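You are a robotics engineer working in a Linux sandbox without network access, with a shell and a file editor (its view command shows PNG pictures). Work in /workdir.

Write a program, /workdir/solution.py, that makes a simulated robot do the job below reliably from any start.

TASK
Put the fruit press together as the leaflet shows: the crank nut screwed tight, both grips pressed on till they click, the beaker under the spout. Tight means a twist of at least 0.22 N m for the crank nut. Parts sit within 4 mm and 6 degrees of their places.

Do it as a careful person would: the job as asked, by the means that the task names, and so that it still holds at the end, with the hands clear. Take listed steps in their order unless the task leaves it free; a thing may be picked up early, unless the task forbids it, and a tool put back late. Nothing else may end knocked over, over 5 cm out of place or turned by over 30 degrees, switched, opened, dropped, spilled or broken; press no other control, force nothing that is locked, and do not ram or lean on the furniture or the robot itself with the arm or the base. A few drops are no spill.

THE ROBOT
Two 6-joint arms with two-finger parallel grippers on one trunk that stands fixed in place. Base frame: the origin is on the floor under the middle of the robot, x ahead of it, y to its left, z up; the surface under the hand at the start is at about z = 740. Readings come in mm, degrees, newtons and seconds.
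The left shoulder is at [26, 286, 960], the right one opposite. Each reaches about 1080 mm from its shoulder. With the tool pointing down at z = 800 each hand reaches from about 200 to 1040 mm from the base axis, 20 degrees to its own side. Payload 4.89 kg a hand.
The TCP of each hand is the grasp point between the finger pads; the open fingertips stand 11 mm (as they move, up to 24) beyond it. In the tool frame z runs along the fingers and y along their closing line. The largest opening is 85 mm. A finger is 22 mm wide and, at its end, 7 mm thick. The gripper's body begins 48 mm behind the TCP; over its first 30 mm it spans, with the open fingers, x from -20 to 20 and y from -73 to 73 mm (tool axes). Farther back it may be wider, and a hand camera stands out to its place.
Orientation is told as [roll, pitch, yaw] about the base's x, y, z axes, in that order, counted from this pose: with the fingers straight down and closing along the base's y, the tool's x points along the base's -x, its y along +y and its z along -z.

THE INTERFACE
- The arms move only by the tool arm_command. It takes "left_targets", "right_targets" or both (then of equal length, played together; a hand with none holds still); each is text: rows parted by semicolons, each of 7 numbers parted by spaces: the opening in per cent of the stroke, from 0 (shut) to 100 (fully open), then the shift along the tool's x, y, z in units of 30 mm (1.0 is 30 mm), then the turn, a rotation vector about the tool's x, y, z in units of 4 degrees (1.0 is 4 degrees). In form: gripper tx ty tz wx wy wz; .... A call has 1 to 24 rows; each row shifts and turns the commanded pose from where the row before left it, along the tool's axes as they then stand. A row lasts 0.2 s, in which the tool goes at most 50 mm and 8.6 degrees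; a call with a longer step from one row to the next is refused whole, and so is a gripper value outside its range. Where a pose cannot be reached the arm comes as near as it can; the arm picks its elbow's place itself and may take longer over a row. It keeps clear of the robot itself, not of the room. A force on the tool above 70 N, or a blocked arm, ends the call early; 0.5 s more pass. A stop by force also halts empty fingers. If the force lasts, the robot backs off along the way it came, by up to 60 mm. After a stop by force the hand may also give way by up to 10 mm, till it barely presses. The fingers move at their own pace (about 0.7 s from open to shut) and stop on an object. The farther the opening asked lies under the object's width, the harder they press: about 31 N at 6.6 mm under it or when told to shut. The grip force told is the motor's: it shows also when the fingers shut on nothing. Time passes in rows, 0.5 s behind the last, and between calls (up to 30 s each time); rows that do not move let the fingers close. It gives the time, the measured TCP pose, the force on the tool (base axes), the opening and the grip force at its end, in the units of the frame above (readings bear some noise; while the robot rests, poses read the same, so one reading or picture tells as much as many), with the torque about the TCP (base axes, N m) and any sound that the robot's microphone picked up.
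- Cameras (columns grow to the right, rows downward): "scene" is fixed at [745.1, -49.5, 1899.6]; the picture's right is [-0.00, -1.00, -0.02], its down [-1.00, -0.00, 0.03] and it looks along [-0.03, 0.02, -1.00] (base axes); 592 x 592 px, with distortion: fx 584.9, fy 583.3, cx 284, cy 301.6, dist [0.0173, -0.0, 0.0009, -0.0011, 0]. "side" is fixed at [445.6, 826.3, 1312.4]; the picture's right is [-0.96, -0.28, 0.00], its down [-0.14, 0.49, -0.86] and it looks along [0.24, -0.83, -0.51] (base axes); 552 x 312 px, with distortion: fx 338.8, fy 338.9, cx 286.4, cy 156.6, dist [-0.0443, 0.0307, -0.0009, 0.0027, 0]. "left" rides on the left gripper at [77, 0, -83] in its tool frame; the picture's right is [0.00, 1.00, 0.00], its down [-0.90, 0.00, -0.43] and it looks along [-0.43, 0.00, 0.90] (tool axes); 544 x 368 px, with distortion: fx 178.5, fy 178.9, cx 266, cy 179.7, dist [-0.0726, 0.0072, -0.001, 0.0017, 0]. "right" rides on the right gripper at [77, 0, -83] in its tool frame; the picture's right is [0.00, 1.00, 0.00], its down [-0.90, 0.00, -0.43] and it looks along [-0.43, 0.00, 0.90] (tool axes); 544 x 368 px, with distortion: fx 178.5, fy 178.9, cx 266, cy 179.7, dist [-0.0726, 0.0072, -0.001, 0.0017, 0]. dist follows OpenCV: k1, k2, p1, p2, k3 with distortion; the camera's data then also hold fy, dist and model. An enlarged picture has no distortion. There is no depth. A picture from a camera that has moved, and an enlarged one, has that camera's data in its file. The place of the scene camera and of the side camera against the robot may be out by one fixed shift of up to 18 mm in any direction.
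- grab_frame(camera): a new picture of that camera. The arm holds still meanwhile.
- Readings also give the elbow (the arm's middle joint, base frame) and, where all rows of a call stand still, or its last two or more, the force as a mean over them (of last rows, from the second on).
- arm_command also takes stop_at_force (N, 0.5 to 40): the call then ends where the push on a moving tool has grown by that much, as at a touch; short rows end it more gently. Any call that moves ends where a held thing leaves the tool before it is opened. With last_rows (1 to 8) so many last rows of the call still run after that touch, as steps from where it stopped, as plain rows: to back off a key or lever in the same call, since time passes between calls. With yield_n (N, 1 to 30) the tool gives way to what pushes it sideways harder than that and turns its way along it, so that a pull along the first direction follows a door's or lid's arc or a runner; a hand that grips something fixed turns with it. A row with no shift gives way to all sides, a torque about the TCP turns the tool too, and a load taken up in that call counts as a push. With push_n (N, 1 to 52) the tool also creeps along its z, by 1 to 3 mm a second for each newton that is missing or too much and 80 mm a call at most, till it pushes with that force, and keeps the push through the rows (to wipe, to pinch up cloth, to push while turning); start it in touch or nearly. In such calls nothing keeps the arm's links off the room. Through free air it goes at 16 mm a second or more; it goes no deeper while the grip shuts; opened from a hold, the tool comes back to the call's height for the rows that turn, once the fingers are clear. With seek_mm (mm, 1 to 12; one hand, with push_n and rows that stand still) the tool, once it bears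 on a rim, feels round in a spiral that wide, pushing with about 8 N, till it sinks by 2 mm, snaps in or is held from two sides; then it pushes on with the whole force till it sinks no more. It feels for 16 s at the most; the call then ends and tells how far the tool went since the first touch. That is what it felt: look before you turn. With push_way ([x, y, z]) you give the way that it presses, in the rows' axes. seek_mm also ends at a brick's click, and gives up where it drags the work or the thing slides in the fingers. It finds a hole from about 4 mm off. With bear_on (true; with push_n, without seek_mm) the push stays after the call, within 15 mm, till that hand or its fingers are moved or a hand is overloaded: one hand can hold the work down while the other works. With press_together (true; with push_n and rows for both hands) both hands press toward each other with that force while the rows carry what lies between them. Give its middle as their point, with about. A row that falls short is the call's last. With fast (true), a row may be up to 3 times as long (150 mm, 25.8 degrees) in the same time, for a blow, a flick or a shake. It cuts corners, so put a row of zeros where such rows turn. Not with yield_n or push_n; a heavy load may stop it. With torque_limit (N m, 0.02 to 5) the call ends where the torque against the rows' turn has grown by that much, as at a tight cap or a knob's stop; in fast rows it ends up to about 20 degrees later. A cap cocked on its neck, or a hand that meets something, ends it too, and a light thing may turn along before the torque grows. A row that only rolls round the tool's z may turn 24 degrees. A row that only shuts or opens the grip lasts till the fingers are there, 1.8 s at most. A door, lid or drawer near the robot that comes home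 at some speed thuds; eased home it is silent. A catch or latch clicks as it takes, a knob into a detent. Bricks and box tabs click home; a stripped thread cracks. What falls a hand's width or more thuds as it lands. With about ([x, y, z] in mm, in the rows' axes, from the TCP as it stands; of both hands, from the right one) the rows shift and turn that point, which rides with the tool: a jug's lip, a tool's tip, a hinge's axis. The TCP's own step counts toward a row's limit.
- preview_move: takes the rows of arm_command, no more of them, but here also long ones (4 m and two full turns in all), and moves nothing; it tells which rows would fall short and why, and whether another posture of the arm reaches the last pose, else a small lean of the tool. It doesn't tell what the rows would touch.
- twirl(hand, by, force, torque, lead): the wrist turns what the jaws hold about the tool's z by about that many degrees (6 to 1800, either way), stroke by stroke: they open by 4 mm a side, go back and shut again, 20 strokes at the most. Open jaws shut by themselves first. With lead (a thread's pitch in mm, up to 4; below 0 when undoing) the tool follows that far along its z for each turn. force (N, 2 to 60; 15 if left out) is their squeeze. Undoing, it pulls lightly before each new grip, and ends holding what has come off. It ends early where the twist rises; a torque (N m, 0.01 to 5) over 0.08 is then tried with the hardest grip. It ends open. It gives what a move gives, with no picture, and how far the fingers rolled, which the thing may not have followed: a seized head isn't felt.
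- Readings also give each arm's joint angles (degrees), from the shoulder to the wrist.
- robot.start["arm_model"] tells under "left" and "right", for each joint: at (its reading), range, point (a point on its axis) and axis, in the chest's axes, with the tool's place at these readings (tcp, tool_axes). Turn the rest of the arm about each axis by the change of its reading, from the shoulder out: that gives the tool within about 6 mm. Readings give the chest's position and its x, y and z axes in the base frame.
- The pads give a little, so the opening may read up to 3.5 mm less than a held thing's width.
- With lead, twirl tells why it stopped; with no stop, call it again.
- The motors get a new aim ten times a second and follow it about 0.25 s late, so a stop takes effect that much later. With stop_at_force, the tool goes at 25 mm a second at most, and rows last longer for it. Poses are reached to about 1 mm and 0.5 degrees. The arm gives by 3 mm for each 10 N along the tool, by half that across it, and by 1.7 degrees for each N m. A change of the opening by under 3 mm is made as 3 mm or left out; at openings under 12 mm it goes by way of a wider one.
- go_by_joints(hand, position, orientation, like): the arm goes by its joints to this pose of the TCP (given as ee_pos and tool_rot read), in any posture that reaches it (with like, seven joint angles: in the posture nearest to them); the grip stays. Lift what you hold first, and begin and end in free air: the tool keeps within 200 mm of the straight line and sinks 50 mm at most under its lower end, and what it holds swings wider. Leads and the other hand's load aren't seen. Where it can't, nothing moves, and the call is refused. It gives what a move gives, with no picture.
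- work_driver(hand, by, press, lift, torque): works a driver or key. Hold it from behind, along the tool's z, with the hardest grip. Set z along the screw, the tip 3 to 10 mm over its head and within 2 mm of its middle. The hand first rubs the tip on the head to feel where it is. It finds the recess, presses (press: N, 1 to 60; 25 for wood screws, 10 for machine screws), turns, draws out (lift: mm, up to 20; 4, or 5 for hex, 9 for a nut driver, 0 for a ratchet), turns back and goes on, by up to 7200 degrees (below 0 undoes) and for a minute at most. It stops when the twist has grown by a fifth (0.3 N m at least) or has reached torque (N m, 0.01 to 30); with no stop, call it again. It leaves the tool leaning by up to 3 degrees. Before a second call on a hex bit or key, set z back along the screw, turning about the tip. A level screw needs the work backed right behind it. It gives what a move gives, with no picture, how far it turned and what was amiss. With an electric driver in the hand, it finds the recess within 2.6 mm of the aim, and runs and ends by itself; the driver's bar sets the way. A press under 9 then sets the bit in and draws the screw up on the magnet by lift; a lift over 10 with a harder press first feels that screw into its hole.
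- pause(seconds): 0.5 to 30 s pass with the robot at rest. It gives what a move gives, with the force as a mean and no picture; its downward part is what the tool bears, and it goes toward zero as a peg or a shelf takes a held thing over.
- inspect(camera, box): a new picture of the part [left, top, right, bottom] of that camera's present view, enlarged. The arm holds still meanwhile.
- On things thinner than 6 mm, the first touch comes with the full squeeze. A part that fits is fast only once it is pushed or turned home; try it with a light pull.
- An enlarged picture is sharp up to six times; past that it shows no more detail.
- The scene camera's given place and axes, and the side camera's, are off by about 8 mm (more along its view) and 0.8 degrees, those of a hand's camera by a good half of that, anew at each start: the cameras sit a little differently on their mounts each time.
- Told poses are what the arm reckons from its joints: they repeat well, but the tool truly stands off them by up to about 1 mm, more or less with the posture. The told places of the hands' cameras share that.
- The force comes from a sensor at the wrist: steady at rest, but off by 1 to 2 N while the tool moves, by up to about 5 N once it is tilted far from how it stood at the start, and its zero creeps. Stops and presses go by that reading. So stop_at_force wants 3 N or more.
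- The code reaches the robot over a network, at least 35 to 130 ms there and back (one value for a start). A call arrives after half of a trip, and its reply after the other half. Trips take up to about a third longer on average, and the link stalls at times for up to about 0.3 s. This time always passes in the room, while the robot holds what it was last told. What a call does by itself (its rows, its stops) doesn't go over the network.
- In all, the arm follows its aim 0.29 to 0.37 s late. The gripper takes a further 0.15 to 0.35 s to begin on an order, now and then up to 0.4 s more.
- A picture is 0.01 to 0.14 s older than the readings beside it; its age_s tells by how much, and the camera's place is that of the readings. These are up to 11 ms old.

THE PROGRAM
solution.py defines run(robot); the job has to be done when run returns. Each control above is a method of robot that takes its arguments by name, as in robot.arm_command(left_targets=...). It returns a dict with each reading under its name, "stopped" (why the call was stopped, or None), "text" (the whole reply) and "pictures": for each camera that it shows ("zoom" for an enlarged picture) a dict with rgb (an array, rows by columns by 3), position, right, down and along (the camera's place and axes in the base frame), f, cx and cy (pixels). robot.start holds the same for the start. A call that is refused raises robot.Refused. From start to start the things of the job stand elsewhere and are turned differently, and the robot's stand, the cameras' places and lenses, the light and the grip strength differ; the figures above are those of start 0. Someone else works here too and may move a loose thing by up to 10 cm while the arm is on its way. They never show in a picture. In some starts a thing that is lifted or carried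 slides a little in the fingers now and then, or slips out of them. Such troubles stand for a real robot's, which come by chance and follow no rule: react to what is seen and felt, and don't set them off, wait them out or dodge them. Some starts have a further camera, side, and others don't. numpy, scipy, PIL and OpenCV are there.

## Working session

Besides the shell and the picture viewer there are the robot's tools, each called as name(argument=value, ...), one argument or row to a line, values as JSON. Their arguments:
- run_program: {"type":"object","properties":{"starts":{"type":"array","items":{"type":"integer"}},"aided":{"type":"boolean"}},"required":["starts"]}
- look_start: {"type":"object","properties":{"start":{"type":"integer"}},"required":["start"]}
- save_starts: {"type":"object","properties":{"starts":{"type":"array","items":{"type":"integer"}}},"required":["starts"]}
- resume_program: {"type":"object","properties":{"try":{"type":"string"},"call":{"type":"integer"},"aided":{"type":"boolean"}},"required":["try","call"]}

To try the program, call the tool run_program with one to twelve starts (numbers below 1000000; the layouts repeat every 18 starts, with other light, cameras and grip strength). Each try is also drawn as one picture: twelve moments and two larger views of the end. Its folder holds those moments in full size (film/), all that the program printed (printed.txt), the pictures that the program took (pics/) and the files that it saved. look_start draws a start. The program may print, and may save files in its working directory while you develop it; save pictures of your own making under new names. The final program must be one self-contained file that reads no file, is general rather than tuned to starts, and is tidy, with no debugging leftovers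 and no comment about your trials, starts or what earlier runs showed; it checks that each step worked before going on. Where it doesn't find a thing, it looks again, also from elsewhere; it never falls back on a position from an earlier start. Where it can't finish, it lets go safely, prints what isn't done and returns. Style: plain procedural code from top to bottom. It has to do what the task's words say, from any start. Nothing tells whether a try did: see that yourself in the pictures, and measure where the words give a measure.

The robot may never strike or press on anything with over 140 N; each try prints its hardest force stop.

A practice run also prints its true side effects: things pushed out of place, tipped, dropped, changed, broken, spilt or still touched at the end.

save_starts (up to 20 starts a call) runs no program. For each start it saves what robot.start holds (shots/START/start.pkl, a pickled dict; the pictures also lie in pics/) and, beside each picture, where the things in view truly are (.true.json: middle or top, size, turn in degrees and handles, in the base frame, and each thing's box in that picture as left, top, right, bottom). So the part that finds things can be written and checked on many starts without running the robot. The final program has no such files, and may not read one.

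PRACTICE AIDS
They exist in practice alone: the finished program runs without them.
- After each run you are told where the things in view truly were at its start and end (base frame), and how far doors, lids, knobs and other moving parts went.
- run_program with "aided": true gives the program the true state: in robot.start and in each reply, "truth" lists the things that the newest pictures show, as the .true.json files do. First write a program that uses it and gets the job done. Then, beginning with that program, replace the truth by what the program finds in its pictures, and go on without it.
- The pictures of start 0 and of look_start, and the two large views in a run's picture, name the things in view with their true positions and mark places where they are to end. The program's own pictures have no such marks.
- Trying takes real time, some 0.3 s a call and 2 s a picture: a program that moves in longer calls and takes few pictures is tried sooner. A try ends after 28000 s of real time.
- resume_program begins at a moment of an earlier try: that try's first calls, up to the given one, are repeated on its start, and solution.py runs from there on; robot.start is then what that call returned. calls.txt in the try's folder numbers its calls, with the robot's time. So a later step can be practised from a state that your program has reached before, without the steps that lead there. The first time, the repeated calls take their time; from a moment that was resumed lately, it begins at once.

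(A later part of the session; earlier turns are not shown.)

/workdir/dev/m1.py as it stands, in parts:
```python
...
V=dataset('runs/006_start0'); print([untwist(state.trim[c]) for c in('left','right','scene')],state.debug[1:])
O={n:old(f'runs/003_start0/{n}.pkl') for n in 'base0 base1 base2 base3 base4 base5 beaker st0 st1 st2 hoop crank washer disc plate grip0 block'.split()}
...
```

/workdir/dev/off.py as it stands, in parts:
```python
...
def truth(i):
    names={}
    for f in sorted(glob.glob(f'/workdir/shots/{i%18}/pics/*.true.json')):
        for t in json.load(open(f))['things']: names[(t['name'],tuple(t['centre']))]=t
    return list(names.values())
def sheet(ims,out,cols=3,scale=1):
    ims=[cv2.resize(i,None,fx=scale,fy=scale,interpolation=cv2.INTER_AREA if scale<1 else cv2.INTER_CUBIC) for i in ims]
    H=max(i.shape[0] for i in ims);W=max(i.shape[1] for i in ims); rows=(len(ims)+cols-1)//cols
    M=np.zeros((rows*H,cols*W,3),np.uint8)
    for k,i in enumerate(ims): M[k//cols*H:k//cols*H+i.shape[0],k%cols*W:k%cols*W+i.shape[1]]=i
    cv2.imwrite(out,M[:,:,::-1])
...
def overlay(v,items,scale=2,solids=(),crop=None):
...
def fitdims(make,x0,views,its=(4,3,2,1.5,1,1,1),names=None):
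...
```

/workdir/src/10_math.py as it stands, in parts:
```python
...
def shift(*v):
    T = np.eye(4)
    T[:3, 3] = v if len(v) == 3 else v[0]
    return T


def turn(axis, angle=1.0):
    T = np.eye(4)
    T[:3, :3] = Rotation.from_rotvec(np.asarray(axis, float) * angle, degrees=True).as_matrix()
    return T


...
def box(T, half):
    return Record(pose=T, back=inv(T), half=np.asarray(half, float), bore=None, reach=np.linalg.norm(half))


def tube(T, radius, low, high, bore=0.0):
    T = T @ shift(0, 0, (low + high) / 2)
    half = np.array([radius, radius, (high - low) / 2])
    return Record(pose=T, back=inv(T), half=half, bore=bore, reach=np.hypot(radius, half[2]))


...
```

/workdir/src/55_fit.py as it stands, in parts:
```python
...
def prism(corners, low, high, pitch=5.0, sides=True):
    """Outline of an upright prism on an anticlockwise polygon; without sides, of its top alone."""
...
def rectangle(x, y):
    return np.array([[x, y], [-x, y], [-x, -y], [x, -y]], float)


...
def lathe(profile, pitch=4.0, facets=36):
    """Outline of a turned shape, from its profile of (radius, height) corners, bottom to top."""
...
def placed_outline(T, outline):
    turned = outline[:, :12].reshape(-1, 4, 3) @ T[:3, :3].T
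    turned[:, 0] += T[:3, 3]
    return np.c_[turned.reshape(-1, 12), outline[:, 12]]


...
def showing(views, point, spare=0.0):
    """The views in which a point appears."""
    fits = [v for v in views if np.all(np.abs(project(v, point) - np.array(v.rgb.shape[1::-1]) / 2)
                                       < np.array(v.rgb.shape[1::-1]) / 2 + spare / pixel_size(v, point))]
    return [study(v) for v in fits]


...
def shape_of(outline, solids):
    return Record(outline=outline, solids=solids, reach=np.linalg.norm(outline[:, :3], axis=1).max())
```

```bash
cd /workdir; cat dev/off.py dev/m1.py dev/collect.py; cat dev/m2.py | head -60
```

```text
import glob,pickle,sys,time,json
for _f in sorted(glob.glob('/workdir/src/[1-8]*.py')): exec(compile(open(_f).read(),_f,'exec'))
np.set_printoptions(precision=2,suppress=True,linewidth=200)
state.trim={c:np.eye(4) for c in('left','right','scene','side')}
state.solids={}
def unpack(d):
    d=dict(d); d['rgb']=cv2.imdecode(d.pop('png'),1); return seat(Record(**d))
def load(f): return [unpack(d) for d in pickle.load(open(f,'rb'))]
def truth(i):
    names={}
    for f in sorted(glob.glob(f'/workdir/shots/{i%18}/pics/*.true.json')):
        for t in json.load(open(f))['things']: names[(t['name'],tuple(t['centre']))]=t
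    return list(names.values())
def sheet(ims,out,cols=3,scale=1):
    ims=[cv2.resize(i,None,fx=scale,fy=scale,interpolation=cv2.INTER_AREA if scale<1 else cv2.INTER_CUBIC) for i in ims]
    H=max(i.shape[0] for i in ims);W=max(i.shape[1] for i in ims); rows=(len(ims)+cols-1)//cols
    M=np.zeros((rows*H,cols*W,3),np.uint8)
    for k,i in enumerate(ims): M[k//cols*H:k//cols*H+i.shape[0],k%cols*W:k%cols*W+i.shape[1]]=i
    cv2.imwrite(out,M[:,:,::-1])
def old(f):
    z=pickle.load(open(f,'rb'))
    return seat(Record(camera=z['cam'],told=told_pose(z),f=z['f'],centre=np.array([z['cx'],z['cy']]),rgb=np.ascontiguousarray(z['rgb']),body=np.zeros((0,4))))
def dataset(d):
    V={k:load(f'{d}/{k}.pkl') for k in('scene','cal_left','cal_right','sur_left','sur_right')}
    for c in state.trim: state.trim[c]=np.eye(4)
    vs=sum(V.values(),[])
    for v in vs: seat(v)
    calibrate(vs); return V
def edge_img(v):
    im=(study(v).rgb*0.8).astype(np.uint8); im[v.masked]//=2; im[v.masked,2]+=60; im[v.cells]=(0,255,255); return im
def overlay(v,items,scale=2,solids=(),crop=None):
    im=cv2.resize(v.rgb,None,fx=scale,fy=scale,interpolation=cv2.INTER_CUBIC); study(v)
    for sh,T,*rest in items:
        rows=visible(sh,T,[v],solids)[0]; o=placed_outline(T,sh.outline[rows])
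        if not len(rows): continue
        off=misfits(v,o,2.5)[1]
        for p,e in zip(project(v,o[:,:3]),off):
            cv2.circle(im,tuple(np.rint((p*scale+scale/2-.5)*16).astype(int)),16,(0,255,255) if abs(e)<1.2 else (255,0,255),-1,cv2.LINE_AA,4)
        if rest: cv2.putText(im,str(rest[0]),tuple((project(v,T[:3,3])*scale).astype(int)),0,.5,(255,255,255),1,cv2.LINE_AA)
    if crop is not None:
        P,r=crop; c=project(v,np.array(P,float))*scale; r=r/pixel_size(v,np.array(P,float))*scale
        im=cv2.warpAffine(im,np.array([[200/r,0,200-c[0]*200/r],[0,200/r,200-c[1]*200/r]]),(400,400))
    return im
def tri(*obs):
    eyes=np.array([v.eye for v,u in obs]); d=np.array([rays(v,u) for v,u in obs]); p=meeting_points(eyes,d,np.zeros(len(obs),int))[0]
    return p, np.round([np.linalg.norm(np.cross(p-e,unit(x))) for e,x in zip(eyes,d)],1)
def onplane(v,u,p0,n):
    d=rays(v,u); return v.eye+d*((np.array(p0)-v.eye)@n)/(d@np.array(n))
def fitdims(make,x0,views,its=(4,3,2,1.5,1,1,1),names=None):
    x=np.array(x0,float)
    for reach in its:
        sh,T=make(x); seen=visible(sh,T,[study(v) for v in views],()); o0=placed_outline(T,sh.outline); Js=[]
        os_=[]
        for k in range(len(x)):
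            s2,T2=make(x+1e-4*np.eye(len(x))[k]); os_.append(placed_outline(T2,s2.outline))
        N=np.eye(len(x))*.05; b=np.zeros(len(x))
        for v,rows in zip(views,seen):
            if not len(rows): continue
            size=pixel_size(v,T[:3,3]); n,off=misfits(v,o0[rows],max(1.5*reach/size,1.5)); f=np.isfinite(off); rows=rows[f]; n=n[f]; off=off[f]
            J=np.stack([((project(v,o[rows,:3])-project(v,o0[rows,:3]))*n).sum(1)/1e-4 if len(o)==len(o0) else 0*off for o in os_],1)
            w=1/(1+(off/max(.6*reach/size,.6))**2)**2; N+=J.T@(J*w[:,None]); b+=J.T@(off*w)
        x+=np.linalg.solve(N,b)
    return x
exec(open('/workdir/dev/off.py').read())
V=dataset('runs/006_start0'); print([untwist(state.trim[c]) for c in('left','right','scene')],state.debug[1:])
O={n:old(f'runs/003_start0/{n}.pkl') for n in 'base0 base1 base2 base3 base4 base5 beaker st0 st1 st2 hoop crank washer disc plate grip0 block'.split()}
z=pickle.load(open('runs/002_start0/pics/008_zoom.json','rb')) if 0 else None
def zj(n):
    z=json.load(open(f'runs/002_start0/pics/{n:03d}_zoom.json')); return seat(Record(camera='scene',told=told_pose(z),f=z['f'],centre=np.array([z['cx'],z['cy']]),rgb=cv2.imread(f'runs/002_start0/pics/{n:03d}_zoom.png')[:,:,::-1].copy(),body=np.zeros((0,4))))
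O['zb'],O['zr'],O['zl']=zj(8),zj(9),zj(10)

import pickle, time
def log(*a):
    with open('log.txt','a') as f: print(*a,file=f)
def keep(name, views):
    out=[]
    for v in views:
        d={k:x for k,x in vars(v).items() if k in('camera','told','f','centre','body','tool')}; d['png']=cv2.imencode('.png',v.rgb)[1]; out.append(d)
    pickle.dump(out,open(name+'.pkl','wb'))
def run(robot):
    t0=time.time(); log('start',t0)
    wake(robot)
    state.solids['all']=[box(shift(700,0,740),[500,700,270])]
    for h in HANDS: park(h)
    c,s=spot_press(); log('press',c,s)
    state.solids['all']=[box(shift(c[0]-50,50,740),[220,600,125]),tube(shift(c),100,-80,160),box(shift(c[0]+330,100,740),[170,500,300])]
    keep('scene',[snap('scene',np.array([c[0]+dx,c[1]+dy,760]),190) for dx in(-160,20) for dy in(-420,-140,140,420)])
    for h,sg in (('left',1),('right',-1)):
        cal=[]
        P=c+[70,40,0]
        for lean,az,reach,rolls in [(38,0,300,[0,30,-30]),(35,-70*sg,420,[70*sg,40*sg]),(30,60*sg,330,[-60*sg,-30*sg]),(10,0,330,[-100*sg,-70*sg,-40*sg]),(15,0,360,[100*sg,70*sg,40*sg])]:
            v=look(h,P,downward(lean,az),reach,140,rolls=rolls); log('cal',h,lean,az,len(v),joints(h))
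            cal+=v
        keep('cal_'+h,cal)
        sv=[]
        for dx,dy in ((20,130),(20,410),(-180,410),(-180,130)):
            v=look_around(h,np.array([c[0]+dx,c[1]+dy*sg,760]),380,140); log('tile',dx,dy,len(v)); sv+=v
        keep('sur_'+h,sv)
        log('mount',untwist(state.mount[h]@twist(np.mean(state.mountings[h],0))).round(2),np.std(state.mountings[h],0).round(2))
        park(h)
    log('end',time.time(),time.time()-t0)
exec(open('/workdir/dev/m1.py').read())
zb,b2,b3,b4,b5=O['zb'],O['base2'],O['base3'],O['base4'],O['base5']
tip,e=tri((zb,(289,214)),(O['base0'],(288,316)),(O['base1'],(256,337)),(b4,(282,322))); print('tip',tip,e)
c=tip*[1,1,0]
ax=lambda v,u:onplane(v,u,c,X)-c
print('spindle',[ax(b5,u) for u in[(258,45),(310,45),(284,265)]],[ax(b4,u) for u in[(260,305),(305,305),(270,322),(296,322)]])
print('rim',[ax(b2,u) for u in[(138,163),(415,163)]])
print('spout',tri((zb,(298,480)),(b3,(276,224)),(O['base0'],(123,91)))[0]-c)
print('ring',tri((zb,(302,449)),(b3,(270,130)))[0]-c)
print('socket',[tri((zb,a),(b2,b))[0]-c for a,b in[((338,388),(241,131)),((258,388),(311,131))]])
print('rack',[tri((O['zl'],a),(O['st0'],b)) for a,b in[((158,478),(301,28)),((225,478),(192,28))]])
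print('crank',[tri((O['zr'],a),(O['crank'],b)) for a,b in[((176,474),(289,212)),((92,473),(480,210)),((258,474),(95,209))]])
print('disc',tri((O['zr'],(137,131)),(O['disc'],(263,203))),'plate',tri((O['zr'],(378,130)),(O['plate'],(265,220))),'washer',tri((O['zr'],(347,464)),(O['washer'],(284,166))))
```

```bash
cd /workdir; cat > dev/t1.py <<'E'
exec(open('/workdir/dev/m1.py').read())
sheet([O[k].rgb for k in 'base0 base1 base2 base3 base4 base5'.split()],'tmp/a.png',3,1.2)
sheet([O[k].rgb for k in 'beaker hoop crank washer disc plate grip0 block st0'.split()],'tmp/b.png',3,1.0)
E
time python3 dev/t1.py; ls runs/002_start0/pics | head -40; ls runs/004_start0 runs/003_start0
```

```text
[array([ 0.23,  4.37,  2.48, -0.59, -0.38,  0.36]), array([-0.16,  1.63, -5.87,  0.08,  0.31, -0.31]), array([ -2.21,   2.35, -18.13,   0.16,   0.8 ,   0.1 ])] (array([[0.35, 0.31, 0.27, 0.05, 0.05, 0.03],
       [0.42, 0.41, 0.28, 0.06, 0.06, 0.04],
       [1.48, 2.26, 0.66, 0.11, 0.07, 0.03]]), np.float64(0.4301635402096923), 698)
000_left.json
000_left.png
000_right.json
000_right.png
000_scene.json
000_scene.png
000_side.json
000_side.png
001_zoom.json
001_zoom.png
002_zoom.json
002_zoom.png
003_zoom.json
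003_zoom.png
004_zoom.json
004_zoom.png
005_zoom.json
005_zoom.png
006_zoom.json
006_zoom.png
007_zoom.json
007_zoom.png
008_zoom.json
008_zoom.png
009_zoom.json
009_zoom.png
010_zoom.json
010_zoom.png
runs/003_start0:
base0.pkl
base0.png
base1.pkl
base1.png
base2.pkl
base2.png
base3.pkl
base3.png
base4.pkl
base4.png
base5.pkl
base5.png
beaker.pkl
beaker.png
block.pkl
block.png
calls.txt
crank.pkl
crank.png
disc.pkl
disc.png
film
film.png
grip0.pkl
grip0.png
hoop.pkl
hoop.png
pics
plate.pkl
plate.png
printed.txt
solution.py
st0.pkl
st0.png
st1.pkl
st1.png
st2.pkl
st2.png
washer.pkl
washer.png

runs/004_start0:
calls.txt
cam.pkl
cam.png
film
film.png
front10.pkl
front10.png
front31.pkl
front31.png
front50.pkl
front50.png
front85.pkl
front85.png
own0.pkl
own0.png
own10.pkl
own10.png
own31.pkl
own31.png
own85.pkl
own85.png
pics
printed.txt
side0.pkl
side0.png
side10.pkl
side10.png
side31.pkl
side31.png
side85.pkl
side85.png
solution.py
real	0m3.721s
user	0m6.022s
sys	0m0.188s
```

View /workdir/tmp/a.png

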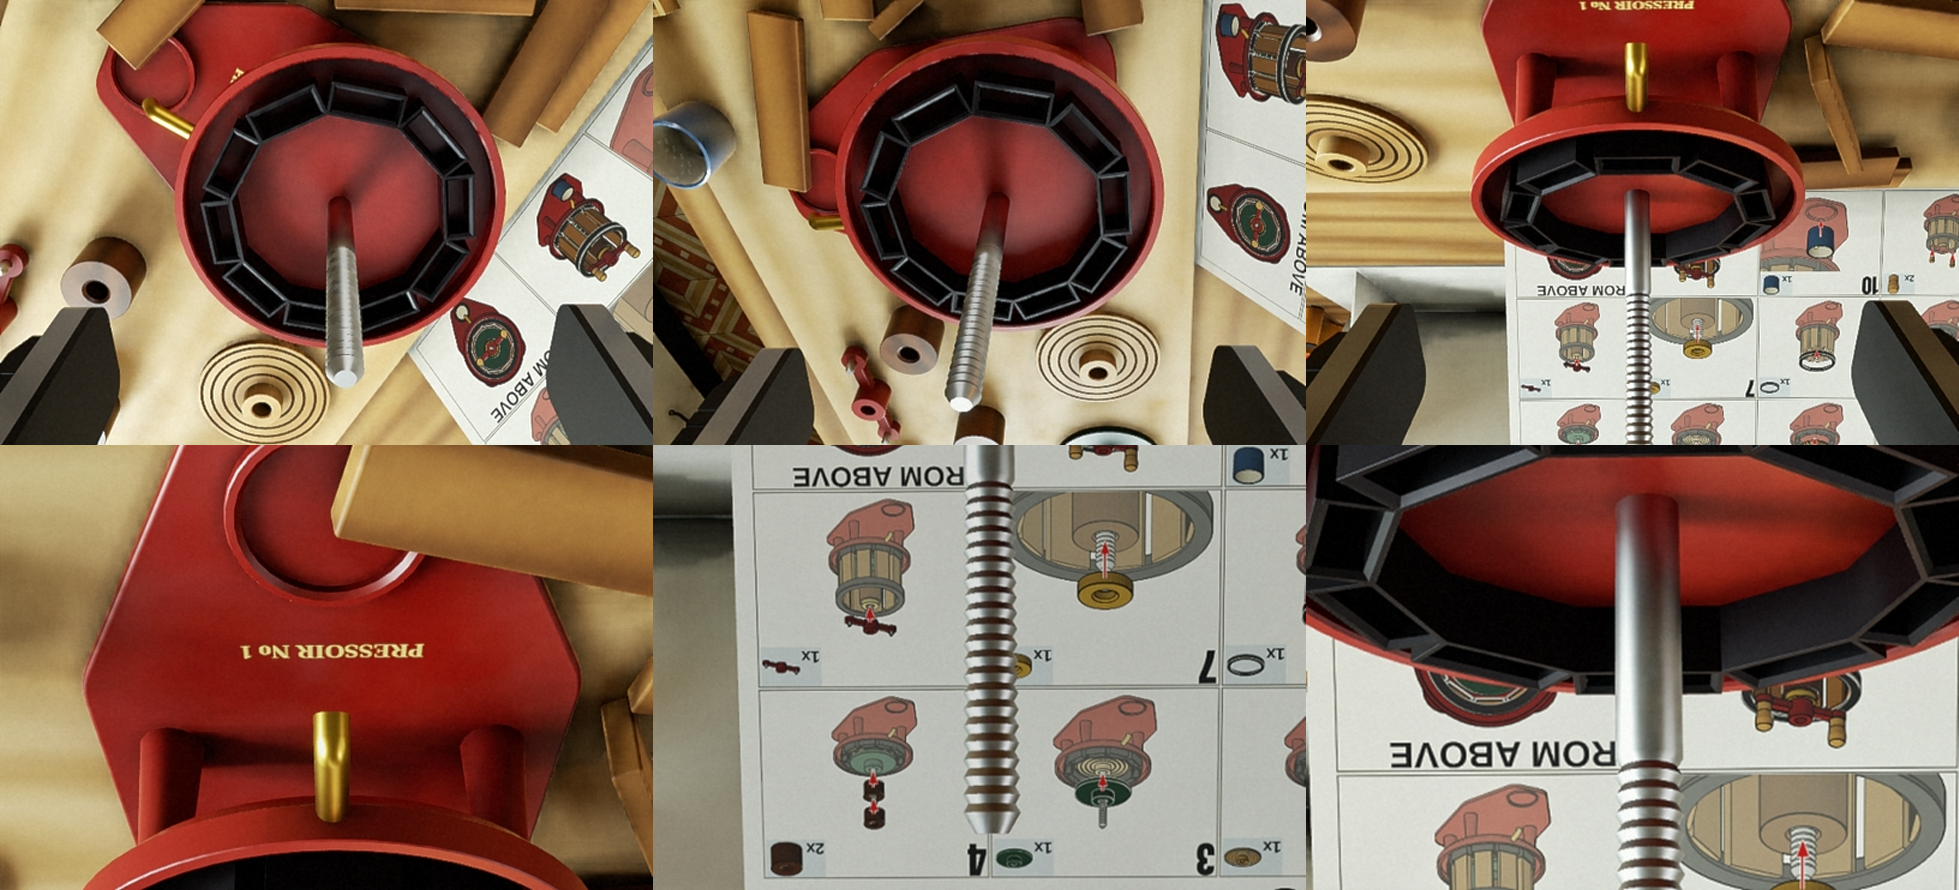

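View /workdir/tmp/b.png

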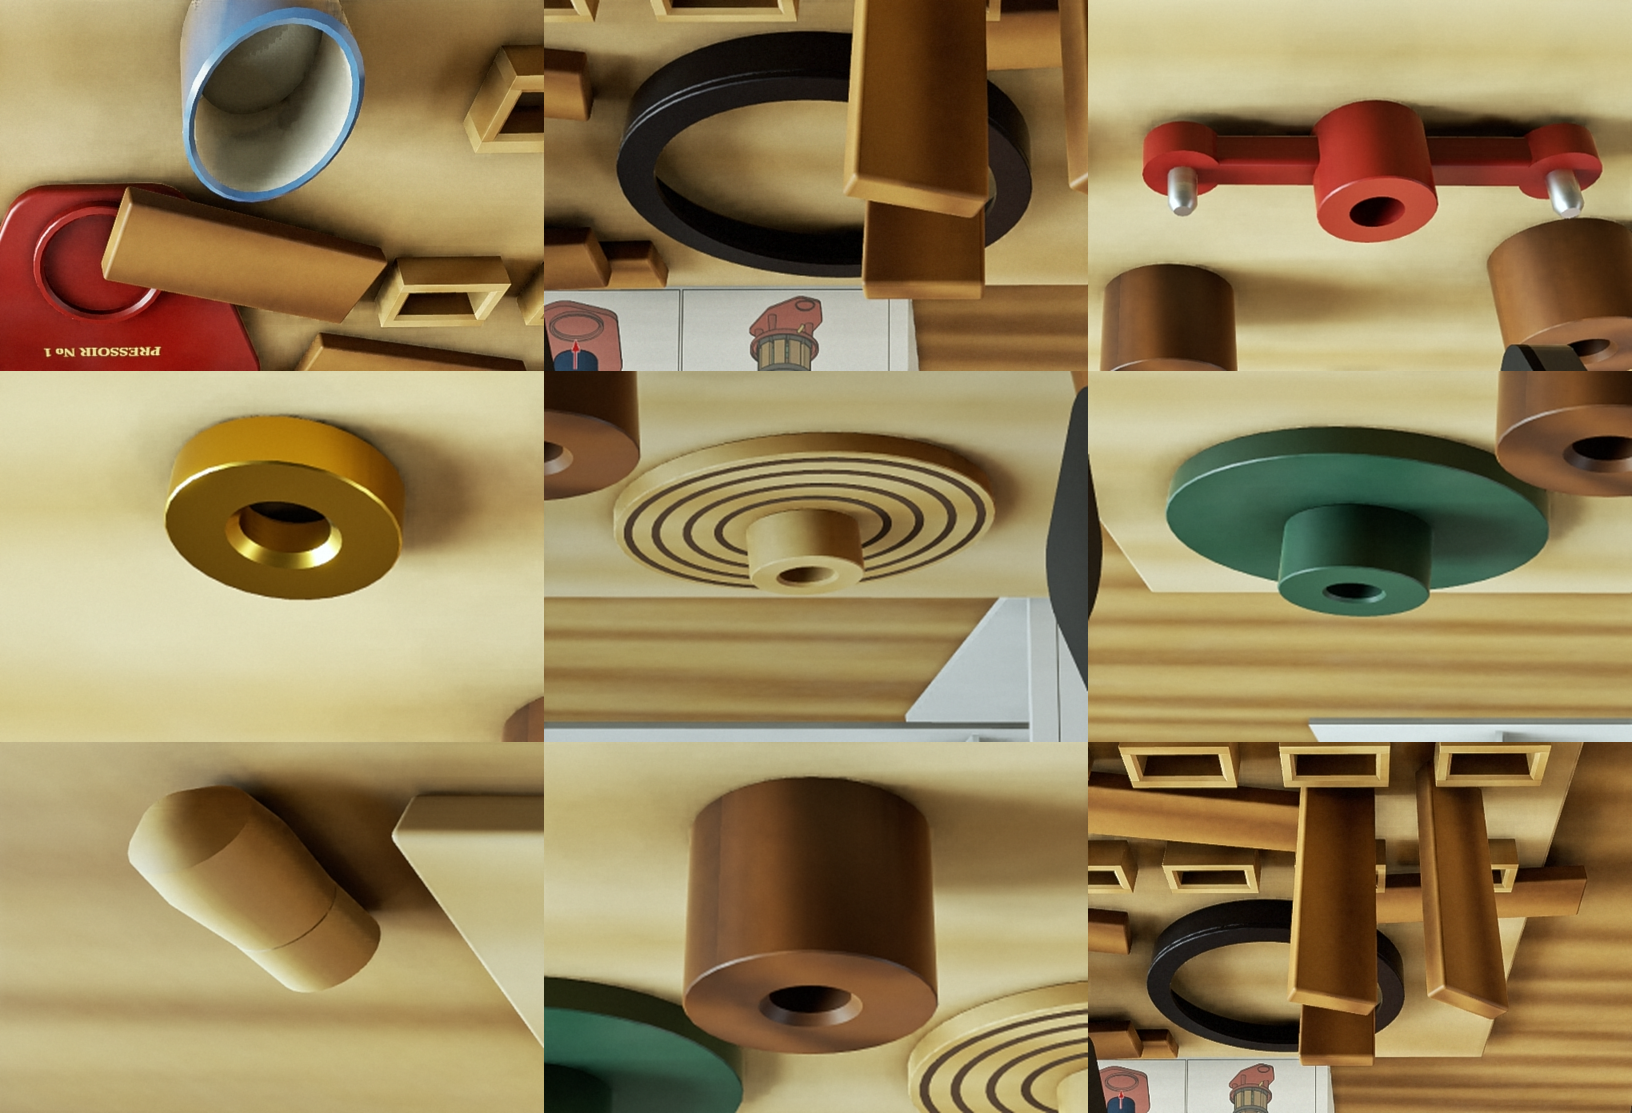

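run_program(
  starts=[12,13,14,15,16,17],
)

```text
start 12: the program ran to its end; ended at 118 s after 81 calls; force stops 0; side effects: none; picture: runs/007_start12/film.png
truly, at the start (base frame, mm): drain disc middle [595.0, -170.0, 762.0], turned -90.0 degrees; pressing plate middle [654.0, -329.0, 765.0], turned -10.0 degrees; packing block middle [497.0, -195.0, 770.0], turned 17.0 degrees; packing block middle [529.0, -276.0, 770.0], turned -179.0 degrees; thrust washer middle [517.0, -390.0, 757.0], turned 66.0 degrees; oak stave middle [397.0, 368.0, 757.0], turned -5.0 degrees; oak stave middle [509.0, 228.0, 757.0], turned -78.0 degrees; oak stave middle [540.0, 197.0, 807.0], turned 73.0 degrees; oak stave middle [574.0, 222.0, 774.0], turned 162.0 degrees; oak stave middle [373.0, -144.0, 757.0], turned -72.0 degrees; oak stave middle [408.0, 451.0, 807.0], turned 68.0 degrees; oak stave middle [454.0, 116.0, 761.0], turned 171.0 degrees; oak stave middle [570.0, 149.0, 757.0], turned 88.0 degrees; oak stave middle [394.0, 283.0, 807.0], turned 22.0 degrees; oak stave middle [350.0, -73.0, 757.0], turned 8.0 degrees; iron hoop middle [575.0, 360.0, 761.0], turned -90.0 degrees
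truly, at the end (base frame, mm): drain disc middle [595.0, -170.0, 762.0], turned -90.0 degrees; pressing plate middle [654.0, -329.0, 765.0], turned -10.0 degrees; packing block middle [497.0, -195.0, 770.0], turned 17.0 degrees; packing block middle [529.0, -276.0, 770.0], turned -179.0 degrees; thrust washer middle [517.0, -390.0, 757.0], turned 66.0 degrees; oak stave middle [397.0, 368.0, 757.0], turned -5.0 degrees; oak stave middle [509.0, 228.0, 757.0], turned -78.0 degrees; oak stave middle [540.0, 197.0, 807.0], turned 73.0 degrees; oak stave middle [574.0, 222.0, 774.0], turned 162.0 degrees; oak stave middle [373.0, -144.0, 757.0], turned -72.0 degrees; oak stave middle [408.0, 451.0, 807.0], turned 68.0 degrees; oak stave middle [454.0, 116.0, 761.0], turned 171.0 degrees; oak stave middle [570.0, 149.0, 757.0], turned 88.0 degrees; oak stave middle [394.0, 283.0, 807.0], turned 22.0 degrees; oak stave middle [350.0, -73.0, 757.0], turned 8.0 degrees; iron hoop middle [575.0, 360.0, 761.0], turned -90.0 degrees

start 13: the program ran to its end; ended at 118 s after 80 calls; force stops 0; side effects: none; picture: runs/007_start13/film.png
truly, at the start (base frame, mm): drain disc middle [814.0, -116.0, 762.0], turned -121.0 degrees; pressing plate middle [745.0, -270.0, 765.0], turned -90.0 degrees; packing block middle [596.0, -68.0, 770.0], turned 7.0 degrees; packing block middle [596.0, -213.0, 770.0], turned -52.0 degrees; thrust washer middle [625.0, -290.0, 757.0], turned -90.0 degrees; oak stave middle [549.0, 463.0, 757.0], turned 175.0 degrees; oak stave middle [550.0, 384.0, 807.0], turned -151.0 degrees; oak stave middle [534.0, 183.0, 764.0], turned 166.0 degrees; oak stave middle [504.0, 284.0, 807.0], turned -90.0 degrees;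 oak stave middle [749.0, 276.0, 757.0], turned 122.0 degrees; oak stave middle [477.0, 348.0, 757.0], turned 174.0 degrees; oak stave middle [770.0, 219.0, 757.0], turned 122.0 degrees; oak stave middle [530.0, 289.0, 804.0], turned -93.0 degrees; oak stave middle [509.0, 110.0, 757.0], turned 163.0 degrees; oak stave middle [484.0, -44.0, 757.0], turned 129.0 degrees; iron hoop middle [707.0, 405.0, 761.0], turned 88.0 degrees
truly, at the end (base frame, mm): drain disc middle [814.0, -116.0, 762.0], turned -121.0 degrees; pressing plate middle [745.0, -270.0, 765.0], turned -90.0 degrees; packing block middle [596.0, -68.0, 770.0], turned 7.0 degrees; packing block middle [596.0, -213.0, 770.0], turned -52.0 degrees; thrust washer middle [625.0, -290.0, 757.0], turned -90.0 degrees; oak stave middle [549.0, 463.0, 757.0], turned 175.0 degrees; oak stave middle [550.0, 384.0, 807.0], turned -151.0 degrees; oak stave middle [534.0, 183.0, 764.0], turned 166.0 degrees; oak stave middle [504.0, 284.0, 807.0], turned -90.0 degrees; oak stave middle [749.0, 276.0, 757.0], turned 122.0 degrees; oak stave middle [477.0, 348.0, 757.0], turned 174.0 degrees; oak stave middle [770.0, 219.0, 757.0], turned 122.0 degrees; oak stave middle [530.0, 289.0, 804.0], turned -93.0 degrees; oak stave middle [509.0, 110.0, 757.0], turned 163.0 degrees; oak stave middle [484.0, -44.0, 757.0], turned 129.0 degrees; iron hoop middle [707.0, 405.0, 761.0], turned 88.0 degrees

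start 14: the program ran to its end; ended at 111 s after 81 calls; force stops 0; side effects: none; picture: runs/007_start14/film.png
truly, at the start (base frame, mm): drain disc middle [543.0, -189.0, 762.0], turned 27.0 degrees; pressing plate middle [479.0, -340.0, 765.0], turned 100.0 degrees; packing block middle [340.0, -179.0, 770.0], turned 68.0 degrees; packing block middle [343.0, -250.0, 770.0], turned -89.0 degrees; thrust washer middle [329.0, -331.0, 757.0], turned 179.0 degrees; oak stave middle [369.0, 369.0, 757.0], turned -16.0 degrees; oak stave middle [413.0, 174.0, 757.0], turned 123.0 degrees; oak stave middle [231.0, -25.0, 757.0], turned 140.0 degrees; oak stave middle [232.0, 77.0, 757.0], turned 58.0 degrees; oak stave middle [410.0, -94.0, 757.0], turned -106.0 degrees; oak stave middle [292.0, 435.0, 757.0], turned -7.0 degrees; oak stave middle [286.0, 314.0, 807.0], turned 55.0 degrees; oak stave middle [551.0, 223.0, 757.0], turned 7.0 degrees; oak stave middle [236.0, 119.0, 757.0], turned -117.0 degrees; oak stave middle [439.0, 236.0, 757.0], turned 109.0 degrees; iron hoop middle [475.0, 360.0, 761.0], turned -90.0 degrees
truly, at the end (base frame, mm): drain disc middle [543.0, -189.0, 762.0], turned 27.0 degrees; pressing plate middle [479.0, -340.0, 765.0], turned 100.0 degrees; packing block middle [340.0, -179.0, 770.0], turned 68.0 degrees; packing block middle [343.0, -250.0, 770.0], turned -89.0 degrees; thrust washer middle [329.0, -331.0, 757.0], turned 179.0 degrees; oak stave middle [369.0, 369.0, 757.0], turned -16.0 degrees; oak stave middle [413.0, 174.0, 757.0], turned 123.0 degrees; oak stave middle [231.0, -25.0, 757.0], turned 140.0 degrees; oak stave middle [232.0, 77.0, 757.0], turned 58.0 degrees; oak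 stave middle [410.0, -94.0, 757.0], turned -106.0 degrees; oak stave middle [292.0, 435.0, 757.0], turned -7.0 degrees; oak stave middle [286.0, 314.0, 807.0], turned 55.0 degrees; oak stave middle [551.0, 223.0, 757.0], turned 7.0 degrees; oak stave middle [236.0, 119.0, 757.0], turned -117.0 degrees; oak stave middle [439.0, 236.0, 757.0], turned 109.0 degrees; iron hoop middle [475.0, 360.0, 761.0], turned -90.0 degrees

start 15: the program ran to its end; ended at 117 s after 82 calls; force stops 0; side effects: none; picture: runs/007_start15/film.png
truly, at the start (base frame, mm): drain disc middle [495.0, -120.0, 762.0], turned -90.0 degrees; pressing plate middle [544.0, -273.0, 765.0], turned 30.0 degrees; packing block middle [379.0, -65.0, 770.0], turned -114.0 degrees; packing block middle [354.0, -179.0, 770.0], turned 159.0 degrees; thrust washer middle [325.0, -325.0, 757.0], turned 82.0 degrees; oak stave middle [280.0, 405.0, 770.0], turned -23.0 degrees; oak stave middle [317.0, 306.0, 772.0], turned 37.0 degrees; oak stave middle [367.0, 376.0, 807.0], turned -160.0 degrees; oak stave middle [237.0, 172.0, 757.0], turned 78.0 degrees; oak stave middle [439.0, 244.0, 757.0], turned -121.0 degrees; oak stave middle [238.0, 520.0, 755.0], turned -31.0 degrees; oak stave middle [332.0, 408.0, 807.0], turned -90.0 degrees; oak stave middle [459.0, 300.0, 757.0], turned 74.0 degrees; oak stave middle [369.0, 251.0, 757.0], turned 12.0 degrees; oak stave middle [316.0, 245.0, 807.0], turned 53.0 degrees; iron hoop middle [475.0, 410.0, 761.0], turned -90.0 degrees
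truly, at the end (base frame, mm): drain disc middle [495.0, -120.0, 762.0], turned -90.0 degrees; pressing plate middle [544.0, -273.0, 765.0], turned 30.0 degrees; packing block middle [379.0, -65.0, 770.0], turned -114.0 degrees; packing block middle [354.0, -179.0, 770.0], turned 159.0 degrees; thrust washer middle [325.0, -325.0, 757.0], turned 82.0 degrees; oak stave middle [280.0, 405.0, 770.0], turned -23.0 degrees; oak stave middle [317.0, 306.0, 772.0], turned 37.0 degrees; oak stave middle [367.0, 376.0, 807.0], turned -160.0 degrees; oak stave middle [237.0, 172.0, 757.0], turned 78.0 degrees; oak stave middle [439.0, 244.0, 757.0], turned -121.0 degrees; oak stave middle [238.0, 520.0, 755.0], turned -31.0 degrees; oak stave middle [332.0, 408.0, 807.0], turned -90.0 degrees; oak stave middle [459.0, 300.0, 757.0], turned 74.0 degrees; oak stave middle [369.0, 251.0, 757.0], turned 12.0 degrees; oak stave middle [316.0, 245.0, 807.0], turned 53.0 degrees; iron hoop middle [475.0, 410.0, 761.0], turned -90.0 degrees

start 16: the program ran to its end; ended at 117 s after 82 calls; force stops 0; side effects: none; picture: runs/007_start16/film.png
truly, at the start (base frame, mm): drain disc middle [521.0, -84.0, 762.0], turned 94.0 degrees; pressing plate middle [569.0, -286.0, 765.0], turned -170.0 degrees; packing block middle [395.0, -130.0, 770.0], turned 51.0 degrees; packing block middle [412.0, -213.0, 770.0], turned 127.0 degrees; thrust washer middle [432.0, -340.0, 757.0], turned 19.0 degrees; oak stave middle [409.0, 452.0, 807.0], turned 10.0 degrees; oak stave middle [328.0, 310.0, 807.0], turned 172.0 degrees; oak stave middle [409.0, 407.0, 807.0], turned 60.0 degrees; oak stave middle [478.0, 236.0, 807.0], turned 57.0 degrees; oak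 stave middle [291.0, 132.0, 757.0], turned 168.0 degrees; oak stave middle [312.0, 521.0, 752.0], turned -89.0 degrees; oak stave middle [550.0, 198.0, 757.0], turned -99.0 degrees; oak stave middle [470.0, 298.0, 757.0], turned -119.0 degrees; oak stave middle [574.0, 278.0, 765.0], turned -169.0 degrees; oak stave middle [428.0, 212.0, 757.0], turned -40.0 degrees; iron hoop middle [525.0, 410.0, 761.0], turned -90.0 degrees
truly, at the end (base frame, mm): drain disc middle [521.0, -84.0, 762.0], turned 94.0 degrees; pressing plate middle [569.0, -286.0, 765.0], turned -170.0 degrees; packing block middle [395.0, -130.0, 770.0], turned 51.0 degrees; packing block middle [412.0, -213.0, 770.0], turned 127.0 degrees; thrust washer middle [432.0, -340.0, 757.0], turned 19.0 degrees; oak stave middle [409.0, 452.0, 807.0], turned 10.0 degrees; oak stave middle [328.0, 310.0, 807.0], turned 172.0 degrees; oak stave middle [409.0, 407.0, 807.0], turned 60.0 degrees; oak stave middle [478.0, 236.0, 807.0], turned 57.0 degrees; oak stave middle [291.0, 132.0, 757.0], turned 168.0 degrees; oak stave middle [312.0, 521.0, 752.0], turned -89.0 degrees; oak stave middle [550.0, 198.0, 757.0], turned -99.0 degrees; oak stave middle [470.0, 298.0, 757.0], turned -119.0 degrees; oak stave middle [574.0, 278.0, 765.0], turned -169.0 degrees; oak stave middle [428.0, 212.0, 757.0], turned -40.0 degrees; iron hoop middle [525.0, 410.0, 761.0], turned -90.0 degrees

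start 17: the program ran to its end; ended at 113 s after 81 calls; force stops 0; side effects: none; picture: runs/007_start17/film.png
truly, at the start (base frame, mm): drain disc middle [476.0, -191.0, 762.0], turned 0.0 degrees; pressing plate middle [695.0, -320.0, 765.0], turned -90.0 degrees; packing block middle [577.0, -178.0, 770.0], turned 4.0 degrees; packing block middle [649.0, -152.0, 770.0], turned 72.0 degrees; thrust washer middle [575.0, -340.0, 757.0], turned -90.0 degrees; oak stave middle [571.0, 464.0, 756.0], turned 37.0 degrees; oak stave middle [524.0, 190.0, 773.0], turned 132.0 degrees; oak stave middle [589.0, 121.0, 804.0], turned 25.0 degrees; oak stave middle [444.0, 28.0, 775.0], turned 143.0 degrees; oak stave middle [564.0, 256.0, 807.0], turned 14.0 degrees; oak stave middle [427.0, 470.0, 795.0], turned 31.0 degrees; oak stave middle [604.0, 183.0, 757.0], turned 118.0 degrees; oak stave middle [489.0, 298.0, 807.0], turned -103.0 degrees; oak stave middle [559.0, 351.0, 757.0], turned 179.0 degrees; oak stave middle [736.0, 182.0, 757.0], turned 158.0 degrees; iron hoop middle [675.0, 360.0, 761.0], turned -90.0 degrees
truly, at the end (base frame, mm): drain disc middle [476.0, -191.0, 762.0], turned 0.0 degrees; pressing plate middle [695.0, -320.0, 765.0], turned -90.0 degrees; packing block middle [577.0, -178.0, 770.0], turned 4.0 degrees; packing block middle [649.0, -152.0, 770.0], turned 72.0 degrees; thrust washer middle [575.0, -340.0, 757.0], turned -90.0 degrees; oak stave middle [571.0, 464.0, 756.0], turned 37.0 degrees; oak stave middle [524.0, 190.0, 773.0], turned 132.0 degrees; oak stave middle [589.0, 121.0, 804.0], turned 25.0 degrees; oak stave middle [444.0, 28.0, 775.0], turned 143.0 degrees; oak stave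 middle [564.0, 256.0, 807.0], turned 14.0 degrees; oak stave middle [427.0, 470.0, 795.0], turned 31.0 degrees; oak stave middle [604.0, 183.0, 757.0], turned 118.0 degrees; oak stave middle [489.0, 298.0, 807.0], turned -103.0 degrees; oak stave middle [559.0, 351.0, 757.0], turned 179.0 degrees; oak stave middle [736.0, 182.0, 757.0], turned 158.0 degrees; iron hoop middle [675.0, 360.0, 761.0], turned -90.0 degrees
```

```bash
cd /workdir; cat > dev/m3.py <<'E'
exec(open('/workdir/dev/m1.py').read())
allv=V['sur_left']+V['sur_right']+V['cal_left']+V['cal_right']
def nearv(P,extra=()): return showing(allv,np.array(P,float),-20)+[O[k] for k in extra]
def lshape(prof,solids=()): return shape_of(lathe(prof,2.5),list(solids))
I=np.eye(4)
ims=[]
def show(sh,T,vs,r):
    for v in vs: ims.append(overlay(v,[(sh,T)],crop=(T[:3,3]+[0,0,10],r)))
# disc
def mk(x):
    R,t,h,H,c=x[3:]
    return lshape([(0,0),(R,0),(R,t),(h,t),(h,H),(c,H),(c-2,H-2)],[tube(I,R,0,t),tube(I,h,0,H)]),shift(x[:3])
vs=nearv((845,-220,760),['disc']); x=fitdims(mk,[845.4,-220,752.5,54,6,16,20,9.5],vs); print('disc',x); show(*mk(x),[O['disc'],vs[0]],60)
vs=nearv((845,-370,760),['plate']); x=fitdims(mk,[845.2,-369.8,752.5,54,8,20,26,9.5],vs); print('plate',x); show(*mk(x),[O['plate'],vs[0]],60)
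def mk(x):
    R,H,c=x[3:]
    return lshape([(0,0),(R,0),(R,H),(c,H),(c-2,H-2)],[tube(I,R,0,H)]),shift(x[:3])
vs=nearv((635,-355,760),['washer']); x=fitdims(mk,[634.9,-355.6,752.5,20,10,9.5],vs); print('washer',x); show(*mk(x),[O['washer'],vs[0]],30)
for t in truth(0): print(t['name'],t['centre'],t.get('size'),t.get('yaw'),t.get('tilt'))
sheet(ims,'tmp/a.png',4)
E
time python3 dev/m3.py
```

```text
[array([ 0.23,  4.37,  2.48, -0.59, -0.38,  0.36]), array([-0.16,  1.63, -5.87,  0.08,  0.31, -0.31]), array([ -2.21,   2.35, -18.13,   0.16,   0.8 ,   0.1 ])] (array([[0.35, 0.31, 0.27, 0.05, 0.05, 0.03],
       [0.42, 0.41, 0.28, 0.06, 0.06, 0.04],
       [1.48, 2.26, 0.66, 0.11, 0.07, 0.03]]), np.float64(0.4301635402096923), 698)
disc [ 845.76 -219.91  753.44   53.87    5.38   15.94   19.5     7.25]
plate [ 845.55 -369.9   753.33   53.64    7.97   20.66   26.01    8.24]
washer [ 635.19 -355.52  752.76   19.62   10.01    9.77]
drain disc [845.0, -220.0, 762.0] [108.0, 108.0, 20.0] -90.0 0
pressing plate [845.0, -370.0, 765.0] [108.0, 108.0, 26.0] -90.0 0
packing block [695.0, -167.0, 770.0] [48.0, 48.0, 36.0] -46.0 0
packing block [725.0, -300.0, 770.0] [48.0, 48.0, 36.0] -90.0 0
thrust washer [635.0, -356.0, 757.0] [40.0, 40.0, 10.0] -130.0 0
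oak stave [633.0, 356.0, 807.0] [31.0, 10.0, 110.0] -125.0 0
oak stave [664.0, 37.0, 763.0] [31.0, 10.0, 110.0] 162.0 84
oak stave [648.0, 247.0, 757.0] [31.0, 10.0, 110.0] -8.0 90
oak stave [735.0, 133.0, 757.0] [31.0, 10.0, 110.0] 169.0 90
oak stave [793.0, 99.0, 767.0] [31.0, 10.0, 110.0] 173.0 90
oak stave [710.0, 376.0, 757.0] [31.0, 10.0, 110.0] 4.0 90
oak stave [682.0, 308.0, 807.0] [31.0, 10.0, 110.0] -90.0 0
oak stave [632.0, 308.0, 807.0] [31.0, 10.0, 110.0] -111.0 0
oak stave [891.0, 125.0, 757.0] [31.0, 10.0, 110.0] -178.0 90
oak stave [870.0, 106.0, 766.0] [31.0, 10.0, 110.0] -174.0 89
iron hoop [796.0, 266.0, 761.0] [155.0, 155.0, 19.0] -83.0 0
real	0m5.519s
user	0m8.334s
sys	0m0.240s
```

```bash
cd /workdir; cat > dev/m3.py <<'E'
exec(open('/workdir/dev/m1.py').read())
allv=V['sur_left']+V['sur_right']+V['cal_left']+V['cal_right']
def nearv(P,extra=()): return showing(allv,np.array(P,float),-20)+[O[k] for k in extra]
def lshape(prof,solids=()): return shape_of(lathe(prof,2.5),list(solids))
I=np.eye(4)
ims=[]
def show(sh,T,vs,r,dz=10):
    for v in vs: ims.append(overlay(v,[(sh,T)],crop=(T[:3,3]+[0,0,dz],r)))
E
cat > dev/t1.py <<'E'
exec(open('/workdir/dev/m3.py').read())
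def mk(x):
    R,H,c=x[3:]
    return lshape([(0,0),(R,0),(R,H),(c,H),(c-2,H-2)],[tube(I,R,0,H)]),shift(x[:3])
vs=nearv((725,-300,760),['block']); x=fitdims(mk,[725,-300,752.5,24,36,9.5],vs); print('block',x); show(*mk(x),[O['block']],35,18)
def mk(x):
    R,H,r=x[3:]
    return lshape([(r,0),(R,0),(R,H),(r,H),(r,0),(R,0)],[tube(I,R,0,H,r)]),shift(x[:3])
vs=nearv((796,266,760),['hoop']); x=fitdims(mk,[796,266,752.5,77,19,62],vs); print('hoop',x); show(*mk(x),[O['hoop'],vs[0],vs[1]],90)
def mk(x):
    h,H,a,t,e,pr,ph,L,c=x[4:]
    o=[lathe([(0,0),(h,0),(h,H),(c,H),(c,H-2)],2.5),prism(rectangle(L,a),0,t,2.5)]
    so=[tube(I,h,0,H),box(shift(0,0,t/2),[L,a,t/2])]
    for s in(-1,1):
        o+=[placed_outline(shift(s*L,0,0),lathe([(0,0),(e,0),(e,t),(pr,t),(pr,ph-2),(pr-1.3,ph),(0,ph)],2.5))]; so+=[tube(shift(s*L,0,0),e,0,t),tube(shift(s*L,0,0),pr,0,ph)]
    return shape_of(np.vstack(o),so),shift(x[:3])@turn(Z,x[3])
vs=nearv((630,-244,760),['crank']); x=fitdims(mk,[630.2,-244.5,752.5,90,16,26,6,8,10,4,25,52,7],vs); print('crank',x); show(*mk(x),[O['crank'],vs[0],vs[1]],70)
for v in nearv((560,60,760)): ims.append(overlay(v,[],crop=((580,60,770),70)))
sheet(ims,'tmp/a.png',4)
print(len(ims))
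sheet([v.rgb for v in V['scene']],'tmp/b.png',4,0.7)
E
time python3 dev/t1.py
```

```text
[array([ 0.23,  4.37,  2.48, -0.59, -0.38,  0.36]), array([-0.16,  1.63, -5.87,  0.08,  0.31, -0.31]), array([ -2.21,   2.35, -18.13,   0.16,   0.8 ,   0.1 ])] (array([[0.35, 0.31, 0.27, 0.05, 0.05, 0.03],
       [0.42, 0.41, 0.28, 0.06, 0.06, 0.04],
       [1.48, 2.26, 0.66, 0.11, 0.07, 0.03]]), np.float64(0.4301635402096923), 698)
block [ 724.61 -299.71  753.49   23.68   35.84    9.67]
hoop [796.92 266.88 753.55  77.11  18.48  64.18]
crank [ 629.72 -244.72  753.34   89.88   15.71   25.5     6.27    5.24   10.42    3.82   25.63   52.02    7.  ]
11
real	0m6.051s
user	0m8.809s
sys	0m0.256s
```

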